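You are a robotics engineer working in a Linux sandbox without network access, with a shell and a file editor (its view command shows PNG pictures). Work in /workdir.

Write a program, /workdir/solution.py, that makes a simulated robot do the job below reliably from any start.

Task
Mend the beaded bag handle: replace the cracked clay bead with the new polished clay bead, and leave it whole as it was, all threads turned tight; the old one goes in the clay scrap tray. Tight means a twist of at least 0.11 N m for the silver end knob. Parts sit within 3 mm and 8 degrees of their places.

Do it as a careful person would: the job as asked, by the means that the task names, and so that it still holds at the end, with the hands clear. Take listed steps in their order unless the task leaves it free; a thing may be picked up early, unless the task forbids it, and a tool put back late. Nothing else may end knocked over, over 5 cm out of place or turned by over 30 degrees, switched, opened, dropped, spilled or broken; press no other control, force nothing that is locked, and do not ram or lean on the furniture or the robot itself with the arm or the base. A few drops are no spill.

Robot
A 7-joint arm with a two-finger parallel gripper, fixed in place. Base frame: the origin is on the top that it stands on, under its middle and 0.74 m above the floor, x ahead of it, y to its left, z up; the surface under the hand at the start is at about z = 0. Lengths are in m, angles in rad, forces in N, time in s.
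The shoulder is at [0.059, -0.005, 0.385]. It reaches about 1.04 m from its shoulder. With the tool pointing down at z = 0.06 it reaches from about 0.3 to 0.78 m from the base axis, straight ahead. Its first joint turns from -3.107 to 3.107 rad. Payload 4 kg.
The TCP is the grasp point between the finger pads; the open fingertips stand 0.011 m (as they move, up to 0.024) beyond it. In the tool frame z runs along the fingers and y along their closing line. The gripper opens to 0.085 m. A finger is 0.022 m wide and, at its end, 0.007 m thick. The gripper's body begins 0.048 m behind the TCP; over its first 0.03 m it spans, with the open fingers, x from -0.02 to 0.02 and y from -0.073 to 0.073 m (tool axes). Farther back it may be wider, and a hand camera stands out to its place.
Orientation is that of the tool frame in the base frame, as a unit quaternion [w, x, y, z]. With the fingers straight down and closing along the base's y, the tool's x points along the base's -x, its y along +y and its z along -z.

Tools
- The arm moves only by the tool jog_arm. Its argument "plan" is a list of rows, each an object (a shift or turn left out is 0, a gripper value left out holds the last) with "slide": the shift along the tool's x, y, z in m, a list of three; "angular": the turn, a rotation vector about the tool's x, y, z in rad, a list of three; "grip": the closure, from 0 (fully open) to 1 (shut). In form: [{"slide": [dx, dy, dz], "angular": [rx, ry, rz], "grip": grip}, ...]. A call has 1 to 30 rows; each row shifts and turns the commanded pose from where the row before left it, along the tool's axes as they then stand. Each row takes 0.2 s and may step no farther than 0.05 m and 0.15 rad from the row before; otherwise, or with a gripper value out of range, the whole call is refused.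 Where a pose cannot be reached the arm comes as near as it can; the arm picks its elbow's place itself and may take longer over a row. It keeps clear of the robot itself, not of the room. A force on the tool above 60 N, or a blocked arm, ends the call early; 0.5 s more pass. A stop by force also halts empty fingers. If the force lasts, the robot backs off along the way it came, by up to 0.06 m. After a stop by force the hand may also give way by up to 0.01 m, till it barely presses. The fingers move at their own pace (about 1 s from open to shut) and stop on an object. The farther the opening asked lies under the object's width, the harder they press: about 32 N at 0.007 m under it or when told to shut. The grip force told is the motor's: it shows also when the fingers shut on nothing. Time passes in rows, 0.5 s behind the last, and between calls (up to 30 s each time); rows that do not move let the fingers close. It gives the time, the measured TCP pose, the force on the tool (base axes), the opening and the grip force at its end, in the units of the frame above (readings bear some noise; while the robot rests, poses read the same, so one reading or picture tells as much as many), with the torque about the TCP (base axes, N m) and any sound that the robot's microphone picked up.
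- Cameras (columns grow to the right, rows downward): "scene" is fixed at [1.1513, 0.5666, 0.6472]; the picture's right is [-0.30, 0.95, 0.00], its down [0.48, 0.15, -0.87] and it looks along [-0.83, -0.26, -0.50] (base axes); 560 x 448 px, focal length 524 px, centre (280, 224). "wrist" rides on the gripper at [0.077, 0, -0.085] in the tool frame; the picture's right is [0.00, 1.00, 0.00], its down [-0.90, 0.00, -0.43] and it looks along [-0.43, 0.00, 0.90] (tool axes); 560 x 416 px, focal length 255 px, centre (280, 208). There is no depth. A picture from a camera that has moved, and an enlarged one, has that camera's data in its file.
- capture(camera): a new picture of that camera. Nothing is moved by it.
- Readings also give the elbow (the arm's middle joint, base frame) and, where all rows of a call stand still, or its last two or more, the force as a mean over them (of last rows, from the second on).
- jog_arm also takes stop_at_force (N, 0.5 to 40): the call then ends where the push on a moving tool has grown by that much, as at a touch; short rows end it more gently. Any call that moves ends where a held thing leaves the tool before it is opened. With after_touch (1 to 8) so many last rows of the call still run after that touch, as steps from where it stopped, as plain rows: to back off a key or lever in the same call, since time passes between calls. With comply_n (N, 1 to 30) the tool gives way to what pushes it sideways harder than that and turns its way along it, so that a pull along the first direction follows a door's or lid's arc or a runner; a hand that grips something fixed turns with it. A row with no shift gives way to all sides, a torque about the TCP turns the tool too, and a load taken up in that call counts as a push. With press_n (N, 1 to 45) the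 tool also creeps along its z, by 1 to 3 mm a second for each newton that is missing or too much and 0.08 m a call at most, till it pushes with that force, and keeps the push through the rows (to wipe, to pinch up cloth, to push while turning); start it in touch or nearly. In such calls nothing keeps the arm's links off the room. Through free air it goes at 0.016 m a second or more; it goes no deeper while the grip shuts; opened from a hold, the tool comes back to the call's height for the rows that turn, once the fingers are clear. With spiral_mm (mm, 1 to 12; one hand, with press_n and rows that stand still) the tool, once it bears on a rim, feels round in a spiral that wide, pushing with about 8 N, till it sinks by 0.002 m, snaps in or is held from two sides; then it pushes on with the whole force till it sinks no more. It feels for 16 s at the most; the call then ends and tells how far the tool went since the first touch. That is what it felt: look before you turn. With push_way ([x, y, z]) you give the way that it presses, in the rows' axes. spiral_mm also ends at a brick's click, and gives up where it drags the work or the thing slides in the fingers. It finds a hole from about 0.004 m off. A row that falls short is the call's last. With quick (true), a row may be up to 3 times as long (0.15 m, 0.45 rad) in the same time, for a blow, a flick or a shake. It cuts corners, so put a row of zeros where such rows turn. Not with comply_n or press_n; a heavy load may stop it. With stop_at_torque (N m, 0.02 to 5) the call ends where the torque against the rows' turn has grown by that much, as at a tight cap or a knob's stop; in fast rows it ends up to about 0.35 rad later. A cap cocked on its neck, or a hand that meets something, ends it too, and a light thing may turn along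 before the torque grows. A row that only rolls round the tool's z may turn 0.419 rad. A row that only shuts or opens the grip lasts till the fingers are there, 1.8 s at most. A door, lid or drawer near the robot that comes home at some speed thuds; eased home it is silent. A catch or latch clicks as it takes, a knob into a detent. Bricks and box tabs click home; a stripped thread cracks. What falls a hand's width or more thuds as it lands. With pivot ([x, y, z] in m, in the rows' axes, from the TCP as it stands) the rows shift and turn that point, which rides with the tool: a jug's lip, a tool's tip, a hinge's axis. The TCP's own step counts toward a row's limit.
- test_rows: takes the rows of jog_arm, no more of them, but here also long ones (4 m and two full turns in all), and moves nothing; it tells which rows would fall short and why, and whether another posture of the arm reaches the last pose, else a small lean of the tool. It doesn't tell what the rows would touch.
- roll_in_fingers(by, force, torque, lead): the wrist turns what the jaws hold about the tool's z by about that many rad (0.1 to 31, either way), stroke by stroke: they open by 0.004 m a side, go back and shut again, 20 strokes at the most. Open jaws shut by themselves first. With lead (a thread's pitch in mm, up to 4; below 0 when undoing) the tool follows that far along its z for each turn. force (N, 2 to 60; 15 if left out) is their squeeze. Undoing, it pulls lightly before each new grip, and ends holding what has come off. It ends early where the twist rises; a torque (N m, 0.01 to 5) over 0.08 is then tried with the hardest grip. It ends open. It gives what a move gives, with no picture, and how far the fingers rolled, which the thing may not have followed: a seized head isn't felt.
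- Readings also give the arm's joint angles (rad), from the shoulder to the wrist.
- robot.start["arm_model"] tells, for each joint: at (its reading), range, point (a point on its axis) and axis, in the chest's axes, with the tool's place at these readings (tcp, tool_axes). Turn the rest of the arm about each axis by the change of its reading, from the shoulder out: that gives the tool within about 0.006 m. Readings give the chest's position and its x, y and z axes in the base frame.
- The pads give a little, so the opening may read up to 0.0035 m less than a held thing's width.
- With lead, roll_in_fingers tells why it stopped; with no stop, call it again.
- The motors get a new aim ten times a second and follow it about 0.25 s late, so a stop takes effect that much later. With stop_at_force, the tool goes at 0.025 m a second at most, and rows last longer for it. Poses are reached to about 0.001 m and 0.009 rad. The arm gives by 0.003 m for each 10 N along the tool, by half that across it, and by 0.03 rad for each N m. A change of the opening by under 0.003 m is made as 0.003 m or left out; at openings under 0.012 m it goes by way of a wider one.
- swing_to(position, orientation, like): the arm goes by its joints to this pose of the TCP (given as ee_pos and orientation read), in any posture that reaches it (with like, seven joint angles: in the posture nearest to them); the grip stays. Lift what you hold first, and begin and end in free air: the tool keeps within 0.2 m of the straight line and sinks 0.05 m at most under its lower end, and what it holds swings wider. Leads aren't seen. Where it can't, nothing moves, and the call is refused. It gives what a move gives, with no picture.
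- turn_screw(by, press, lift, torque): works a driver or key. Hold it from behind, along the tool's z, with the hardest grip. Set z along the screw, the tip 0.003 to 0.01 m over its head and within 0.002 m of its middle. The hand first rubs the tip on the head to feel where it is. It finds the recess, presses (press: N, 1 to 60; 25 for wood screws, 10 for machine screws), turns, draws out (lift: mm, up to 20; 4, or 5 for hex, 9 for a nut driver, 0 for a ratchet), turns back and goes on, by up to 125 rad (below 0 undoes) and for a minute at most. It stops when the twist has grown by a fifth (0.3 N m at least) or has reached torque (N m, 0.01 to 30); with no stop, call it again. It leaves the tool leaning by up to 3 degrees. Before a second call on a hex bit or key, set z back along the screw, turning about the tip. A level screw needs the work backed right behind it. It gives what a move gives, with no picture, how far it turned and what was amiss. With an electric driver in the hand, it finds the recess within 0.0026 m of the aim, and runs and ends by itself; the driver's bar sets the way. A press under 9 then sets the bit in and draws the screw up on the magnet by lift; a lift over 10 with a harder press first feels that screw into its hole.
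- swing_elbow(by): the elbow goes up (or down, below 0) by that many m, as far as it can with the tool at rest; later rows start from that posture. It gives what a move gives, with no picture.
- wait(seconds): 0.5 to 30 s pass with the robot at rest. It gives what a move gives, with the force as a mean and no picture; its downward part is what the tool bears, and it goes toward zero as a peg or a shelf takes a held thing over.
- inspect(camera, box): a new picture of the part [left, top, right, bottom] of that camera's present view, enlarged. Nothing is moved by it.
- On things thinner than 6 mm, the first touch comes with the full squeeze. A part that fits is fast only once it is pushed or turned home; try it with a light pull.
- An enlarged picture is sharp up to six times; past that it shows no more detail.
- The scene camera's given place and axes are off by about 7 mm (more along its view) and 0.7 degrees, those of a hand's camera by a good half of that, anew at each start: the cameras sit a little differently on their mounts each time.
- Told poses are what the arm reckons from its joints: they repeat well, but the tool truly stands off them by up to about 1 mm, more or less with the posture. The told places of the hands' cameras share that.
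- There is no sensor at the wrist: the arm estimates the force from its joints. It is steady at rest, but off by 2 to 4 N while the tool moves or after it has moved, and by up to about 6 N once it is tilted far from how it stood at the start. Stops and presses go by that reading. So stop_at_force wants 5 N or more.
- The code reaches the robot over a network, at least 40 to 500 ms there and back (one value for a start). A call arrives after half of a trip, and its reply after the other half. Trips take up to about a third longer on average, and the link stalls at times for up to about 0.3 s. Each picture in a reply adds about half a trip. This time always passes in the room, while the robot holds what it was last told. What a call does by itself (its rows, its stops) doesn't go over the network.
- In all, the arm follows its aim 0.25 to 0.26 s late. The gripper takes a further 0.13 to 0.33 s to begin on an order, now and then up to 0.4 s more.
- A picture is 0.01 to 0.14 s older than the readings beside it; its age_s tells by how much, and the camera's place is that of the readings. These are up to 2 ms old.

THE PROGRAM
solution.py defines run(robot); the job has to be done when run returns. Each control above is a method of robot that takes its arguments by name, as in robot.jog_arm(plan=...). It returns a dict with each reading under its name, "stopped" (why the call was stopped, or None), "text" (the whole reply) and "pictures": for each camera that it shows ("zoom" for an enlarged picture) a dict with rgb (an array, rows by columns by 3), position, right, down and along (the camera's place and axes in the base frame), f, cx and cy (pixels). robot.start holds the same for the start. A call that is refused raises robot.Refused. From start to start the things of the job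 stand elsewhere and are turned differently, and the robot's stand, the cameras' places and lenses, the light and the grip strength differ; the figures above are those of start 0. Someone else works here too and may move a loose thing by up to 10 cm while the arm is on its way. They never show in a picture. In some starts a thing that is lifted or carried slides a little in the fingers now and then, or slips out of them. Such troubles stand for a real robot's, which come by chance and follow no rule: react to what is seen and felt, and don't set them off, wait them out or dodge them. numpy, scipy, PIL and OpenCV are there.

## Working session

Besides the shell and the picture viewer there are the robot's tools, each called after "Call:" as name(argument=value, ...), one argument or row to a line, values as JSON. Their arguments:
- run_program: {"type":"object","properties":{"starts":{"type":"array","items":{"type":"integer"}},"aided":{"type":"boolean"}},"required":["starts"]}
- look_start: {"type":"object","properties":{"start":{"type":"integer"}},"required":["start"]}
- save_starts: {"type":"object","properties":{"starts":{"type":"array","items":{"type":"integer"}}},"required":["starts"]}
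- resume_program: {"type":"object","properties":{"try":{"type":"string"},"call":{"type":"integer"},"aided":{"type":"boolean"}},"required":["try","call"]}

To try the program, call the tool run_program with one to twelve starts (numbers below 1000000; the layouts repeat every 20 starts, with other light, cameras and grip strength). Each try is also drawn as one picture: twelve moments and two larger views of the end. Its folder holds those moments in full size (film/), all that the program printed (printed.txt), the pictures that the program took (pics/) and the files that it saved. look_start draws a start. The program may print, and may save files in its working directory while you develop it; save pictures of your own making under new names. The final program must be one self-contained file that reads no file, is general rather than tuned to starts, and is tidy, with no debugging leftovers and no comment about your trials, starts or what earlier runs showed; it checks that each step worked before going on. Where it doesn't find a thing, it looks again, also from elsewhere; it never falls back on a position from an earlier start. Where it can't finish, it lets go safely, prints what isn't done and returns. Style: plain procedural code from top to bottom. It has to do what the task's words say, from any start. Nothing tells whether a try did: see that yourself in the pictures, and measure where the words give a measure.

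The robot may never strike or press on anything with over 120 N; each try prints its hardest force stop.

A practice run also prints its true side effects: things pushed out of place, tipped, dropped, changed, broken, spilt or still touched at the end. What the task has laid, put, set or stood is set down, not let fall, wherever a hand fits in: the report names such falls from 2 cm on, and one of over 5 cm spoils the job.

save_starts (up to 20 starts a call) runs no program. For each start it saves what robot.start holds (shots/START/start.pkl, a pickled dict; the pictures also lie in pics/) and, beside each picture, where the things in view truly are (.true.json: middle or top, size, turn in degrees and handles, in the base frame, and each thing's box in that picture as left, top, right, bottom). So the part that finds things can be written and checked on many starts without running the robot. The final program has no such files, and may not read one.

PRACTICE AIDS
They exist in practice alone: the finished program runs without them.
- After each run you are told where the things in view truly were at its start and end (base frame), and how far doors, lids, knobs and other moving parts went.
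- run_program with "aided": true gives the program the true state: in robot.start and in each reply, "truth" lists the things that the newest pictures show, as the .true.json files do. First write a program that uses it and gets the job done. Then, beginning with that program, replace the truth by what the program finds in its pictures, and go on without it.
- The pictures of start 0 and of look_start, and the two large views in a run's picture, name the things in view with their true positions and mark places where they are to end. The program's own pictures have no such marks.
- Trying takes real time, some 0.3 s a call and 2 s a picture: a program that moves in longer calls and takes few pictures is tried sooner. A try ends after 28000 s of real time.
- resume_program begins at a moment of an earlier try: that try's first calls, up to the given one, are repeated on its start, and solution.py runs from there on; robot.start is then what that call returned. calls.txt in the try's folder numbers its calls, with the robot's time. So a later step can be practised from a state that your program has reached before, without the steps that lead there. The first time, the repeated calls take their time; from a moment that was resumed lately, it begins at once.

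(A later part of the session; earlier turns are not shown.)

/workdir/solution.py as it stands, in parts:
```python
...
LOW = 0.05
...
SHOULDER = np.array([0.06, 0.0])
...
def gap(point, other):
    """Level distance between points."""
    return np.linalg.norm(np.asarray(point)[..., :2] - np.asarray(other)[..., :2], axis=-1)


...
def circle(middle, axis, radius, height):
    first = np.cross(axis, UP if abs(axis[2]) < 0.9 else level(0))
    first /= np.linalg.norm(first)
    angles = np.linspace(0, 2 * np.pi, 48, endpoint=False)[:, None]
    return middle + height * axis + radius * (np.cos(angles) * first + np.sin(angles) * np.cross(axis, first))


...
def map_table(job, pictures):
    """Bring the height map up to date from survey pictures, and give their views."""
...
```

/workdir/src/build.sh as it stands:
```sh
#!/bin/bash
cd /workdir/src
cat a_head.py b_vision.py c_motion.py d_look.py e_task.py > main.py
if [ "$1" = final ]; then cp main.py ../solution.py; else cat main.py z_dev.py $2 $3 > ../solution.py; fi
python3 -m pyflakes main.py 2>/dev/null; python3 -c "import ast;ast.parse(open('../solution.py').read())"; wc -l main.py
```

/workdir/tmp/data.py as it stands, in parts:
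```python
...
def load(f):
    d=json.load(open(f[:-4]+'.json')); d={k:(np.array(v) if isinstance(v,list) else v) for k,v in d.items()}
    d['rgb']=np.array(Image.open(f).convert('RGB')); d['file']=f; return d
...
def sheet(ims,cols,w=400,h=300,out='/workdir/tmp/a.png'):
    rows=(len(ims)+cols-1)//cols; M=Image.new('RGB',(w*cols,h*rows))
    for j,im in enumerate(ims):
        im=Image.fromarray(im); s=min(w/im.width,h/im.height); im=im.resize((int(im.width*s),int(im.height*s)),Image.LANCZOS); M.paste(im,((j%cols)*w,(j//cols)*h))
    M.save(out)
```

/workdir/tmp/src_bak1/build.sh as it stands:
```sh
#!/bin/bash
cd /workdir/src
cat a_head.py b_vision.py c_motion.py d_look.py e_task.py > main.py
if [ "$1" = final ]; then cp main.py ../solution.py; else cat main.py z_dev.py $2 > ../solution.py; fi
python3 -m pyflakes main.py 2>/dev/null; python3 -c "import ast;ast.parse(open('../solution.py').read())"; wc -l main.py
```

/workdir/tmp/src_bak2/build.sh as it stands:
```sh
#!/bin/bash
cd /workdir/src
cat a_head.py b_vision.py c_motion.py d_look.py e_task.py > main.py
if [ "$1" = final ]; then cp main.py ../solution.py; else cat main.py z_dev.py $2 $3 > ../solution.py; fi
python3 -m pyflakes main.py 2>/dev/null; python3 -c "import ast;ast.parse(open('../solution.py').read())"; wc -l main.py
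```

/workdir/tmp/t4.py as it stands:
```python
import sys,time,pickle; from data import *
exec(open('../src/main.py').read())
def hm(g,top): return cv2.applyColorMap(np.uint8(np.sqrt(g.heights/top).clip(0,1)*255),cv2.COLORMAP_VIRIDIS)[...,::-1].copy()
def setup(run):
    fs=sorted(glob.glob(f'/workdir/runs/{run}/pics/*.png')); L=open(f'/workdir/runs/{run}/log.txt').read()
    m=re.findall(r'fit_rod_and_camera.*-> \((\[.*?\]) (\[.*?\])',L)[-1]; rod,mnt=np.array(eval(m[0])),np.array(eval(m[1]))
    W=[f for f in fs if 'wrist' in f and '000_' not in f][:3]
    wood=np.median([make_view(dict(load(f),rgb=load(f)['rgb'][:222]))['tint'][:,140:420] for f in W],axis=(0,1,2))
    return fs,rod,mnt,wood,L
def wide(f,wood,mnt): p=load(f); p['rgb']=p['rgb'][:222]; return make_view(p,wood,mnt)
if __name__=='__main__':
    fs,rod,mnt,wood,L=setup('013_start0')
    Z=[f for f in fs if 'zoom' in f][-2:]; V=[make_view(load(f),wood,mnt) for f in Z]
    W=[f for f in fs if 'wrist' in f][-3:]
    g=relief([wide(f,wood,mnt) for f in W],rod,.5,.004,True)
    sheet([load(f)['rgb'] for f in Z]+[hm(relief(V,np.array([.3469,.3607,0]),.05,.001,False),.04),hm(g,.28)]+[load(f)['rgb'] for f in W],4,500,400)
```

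```bash
cd /workdir; src/build.sh final; md5sum solution.py; grep -h -B1 "left the tool" runs/01[0-9]*/log.txt runs/02*/log.txt 2>/dev/null | grep "left the tool" | sed -E 's/.*(row [0-9]+).*p\[(.*)\] w.*/\1 \2/' | awk -F, '{print $1,$3}' | cut -d' ' -f1,2,4 | tr '\n' ';'
```

```text
1215 main.py
982379859970eb93c9b1a51f2088b606  solution.py
row 6 0.0266;row 7 0.0594;row 2 0.0467;row 1 0.2511;row 4 0.2877;row 1 0.2614;row 3 0.2604;row 4 0.2602;row 1 0.2677;row 3 0.2541;row 2 0.2554;row 3 0.2549;row 5 0.2499;row 3 0.2507;row 3 0.0365;row 2 0.2498;row 3 0.2511;row 4 0.0258;row 7 0.2503;row 3 0.2498;row 5 0.2497;row 1 0.0393;row 2 0.0357;row 5 0.0288;row 2 0.0313;
```

```bash
cd /workdir/tmp; cat > t22.py <<'E'
from t4 import *
def mk(run):
    fs,rod,mnt,wood,L=setup(run)
    fs=sorted(fs,key=lambda f:int(f.split('/')[-1].split('_')[0]))
    W=[f for f in fs if 'wrist' in f and '000_' not in f]
    job=SimpleNamespace(rod=rod,wood=wood,mounting=mnt,ground=None,places={},unproven=[])
    map_table(job,[dict(load(f),rgb=load(f)['rgb'][:222]) for f in W[:3]])
    job.places['p']=np.array(eval(re.search(r'fit_part\(polished.*?-> \([\d.]+ (\[.*?\])',L)[1])); return job
def spots(job,w):
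    table, heights, cell = job.ground.table, job.ground.heights, job.ground.cell
    room = np.minimum(ndimage.distance_transform_edt(heights == 0) * cell, ndimage.distance_transform_edt(heights < LOW) * cell - 0.05)
    inland = ndimage.distance_transform_edt(ndimage.binary_fill_holes(heights == 0)) * cell
    for place in job.places.values(): room = np.minimum(room, gap(table, place) - 0.016)
    outward = gap(table, SHOULDER)
    d = (4 * np.maximum(0.055 - room, 0) + 0.6 * np.abs(gap(table, job.rod) - 0.12) + 2 * np.abs(outward - np.clip(outward, 0.39, 0.63))+w*np.maximum(.2-inland,0))
    i=d.argmin(); return table.reshape(-1,3)[i],inland.ravel()[i]
ims=[]
for run in ['017_start4%d'%i for i in range(10)]+['021_start6011','019_start14','019_start18','019_start13','023_start16']:
    job=mk(run); im=cv2.resize(hm(job.ground,.28),None,fx=2,fy=2,interpolation=0); out=[]
    def px(p): c=(np.array(p[:2])-job.ground.table[0,0,:2])/.004*2; return int(c[1]),int(c[0])
    for w,col in((0,(255,0,0)),(.6,(255,255,255))):
        job.places={'p':job.places['p']}; o=[]
        for k in range(5): s,e=spots(job,w); job.places[k]=s; o.append(e); cv2.circle(im,px(s),7 if w==0 else 4,col,-1)
        out.append(np.round(o,2).tolist())
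    print(run,out); ims.append(im)
sheet(ims,5,340,340)
E
python3 t22.py
```

```text
017_start40 [[0.2, 0.23, 0.16, 0.06, 0.14], [0.23, 0.2, 0.19, 0.19, 0.23]]
017_start41 [[0.22, 0.2, 0.22, 0.15, 0.22], [0.22, 0.22, 0.2, 0.19, 0.21]]
017_start42 [[0.14, 0.2, 0.21, 0.1, 0.18], [0.2, 0.2, 0.22, 0.24, 0.13]]
017_start43 [[0.2, 0.21, 0.17, 0.14, 0.19], [0.2, 0.21, 0.17, 0.19, 0.21]]
017_start44 [[0.22, 0.19, 0.13, 0.1, 0.23], [0.22, 0.2, 0.17, 0.17, 0.2]]
017_start45 [[0.13, 0.19, 0.18, 0.21, 0.1], [0.2, 0.2, 0.16, 0.14, 0.14]]
017_start46 [[0.22, 0.12, 0.1, 0.2, 0.18], [0.22, 0.21, 0.2, 0.19, 0.14]]
017_start47 [[0.22, 0.2, 0.1, 0.1, 0.15], [0.22, 0.2, 0.21, 0.16, 0.24]]
017_start48 [[0.2, 0.13, 0.2, 0.15, 0.17], [0.2, 0.2, 0.18, 0.15, 0.13]]
017_start49 [[0.19, 0.2, 0.14, 0.17, 0.12], [0.2, 0.2, 0.17, 0.21, 0.14]]
021_start6011 [[0.2, 0.23, 0.17, 0.21, 0.1], [0.23, 0.2, 0.17, 0.19, 0.2]]
019_start14 [[0.12, 0.2, 0.2, 0.17, 0.13], [0.22, 0.18, 0.16, 0.21, 0.15]]
019_start18 [[0.07, 0.11, 0.12, 0.18, 0.05], [0.18, 0.17, 0.11, 0.11, 0.08]]
019_start13 [[0.22, 0.23, 0.2, 0.15, 0.21], [0.22, 0.23, 0.2, 0.19, 0.2]]
023_start16 [[0.16, 0.08, 0.1, 0.2, 0.18], [0.21, 0.2, 0.2, 0.14, 0.18]]
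```

View /workdir/tmp/a.png

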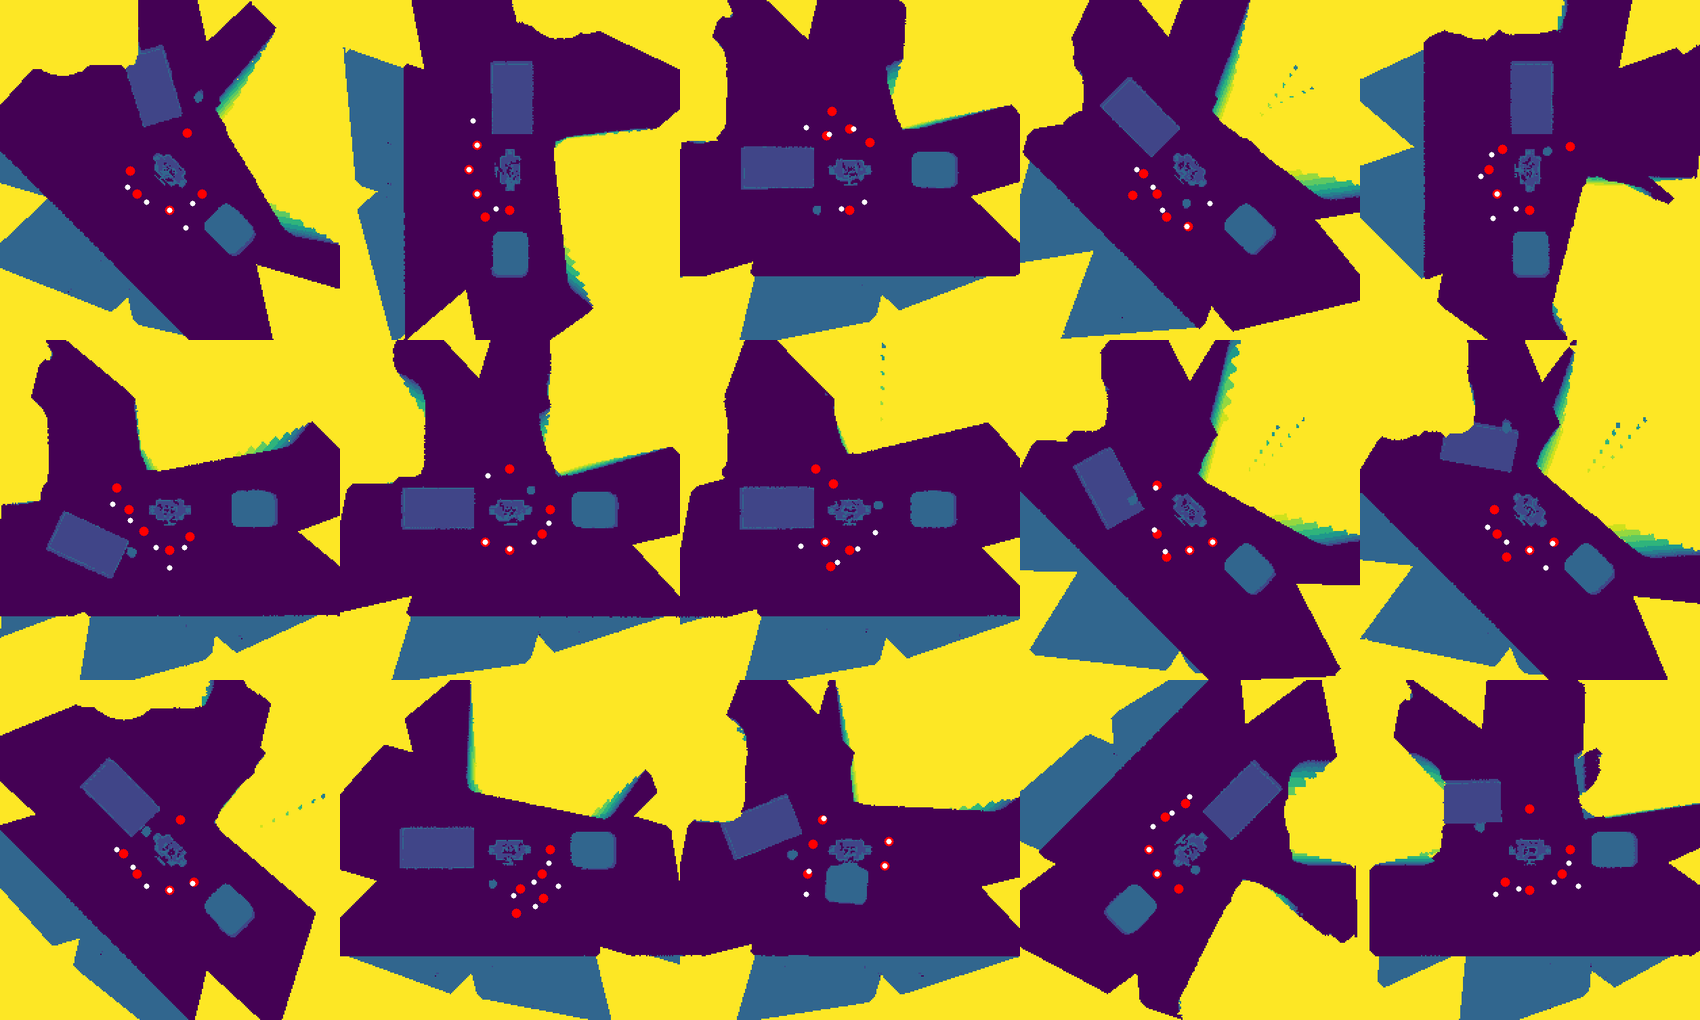

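```bash
cd /workdir && md5sum solution.py tmp/final_v3.py && wc -l solution.py && python3 -m py_compile solution.py && echo compiled && grep -nE "open\(|pickle|truth|np\.load|imread|imwrite|\.save\(" solution.py; grep -nE "^(import|from) " solution.py; ls runs | tail -5; ls runs/024
```

```text
982379859970eb93c9b1a51f2088b606  solution.py
982379859970eb93c9b1a51f2088b606  tmp/final_v3.py
1215 solution.py
compiled
8:from functools import lru_cache
9:from itertools import product
10:from types import SimpleNamespace
12:import cv2
13:import numpy as np
14:from scipy import ndimage, optimize
15:from scipy.spatial.transform import Rotation
024_start28012
024_start29015
024_start30017
024_start31013
025_start20011ls: cannot access 'runs/024': No such file or directory
```

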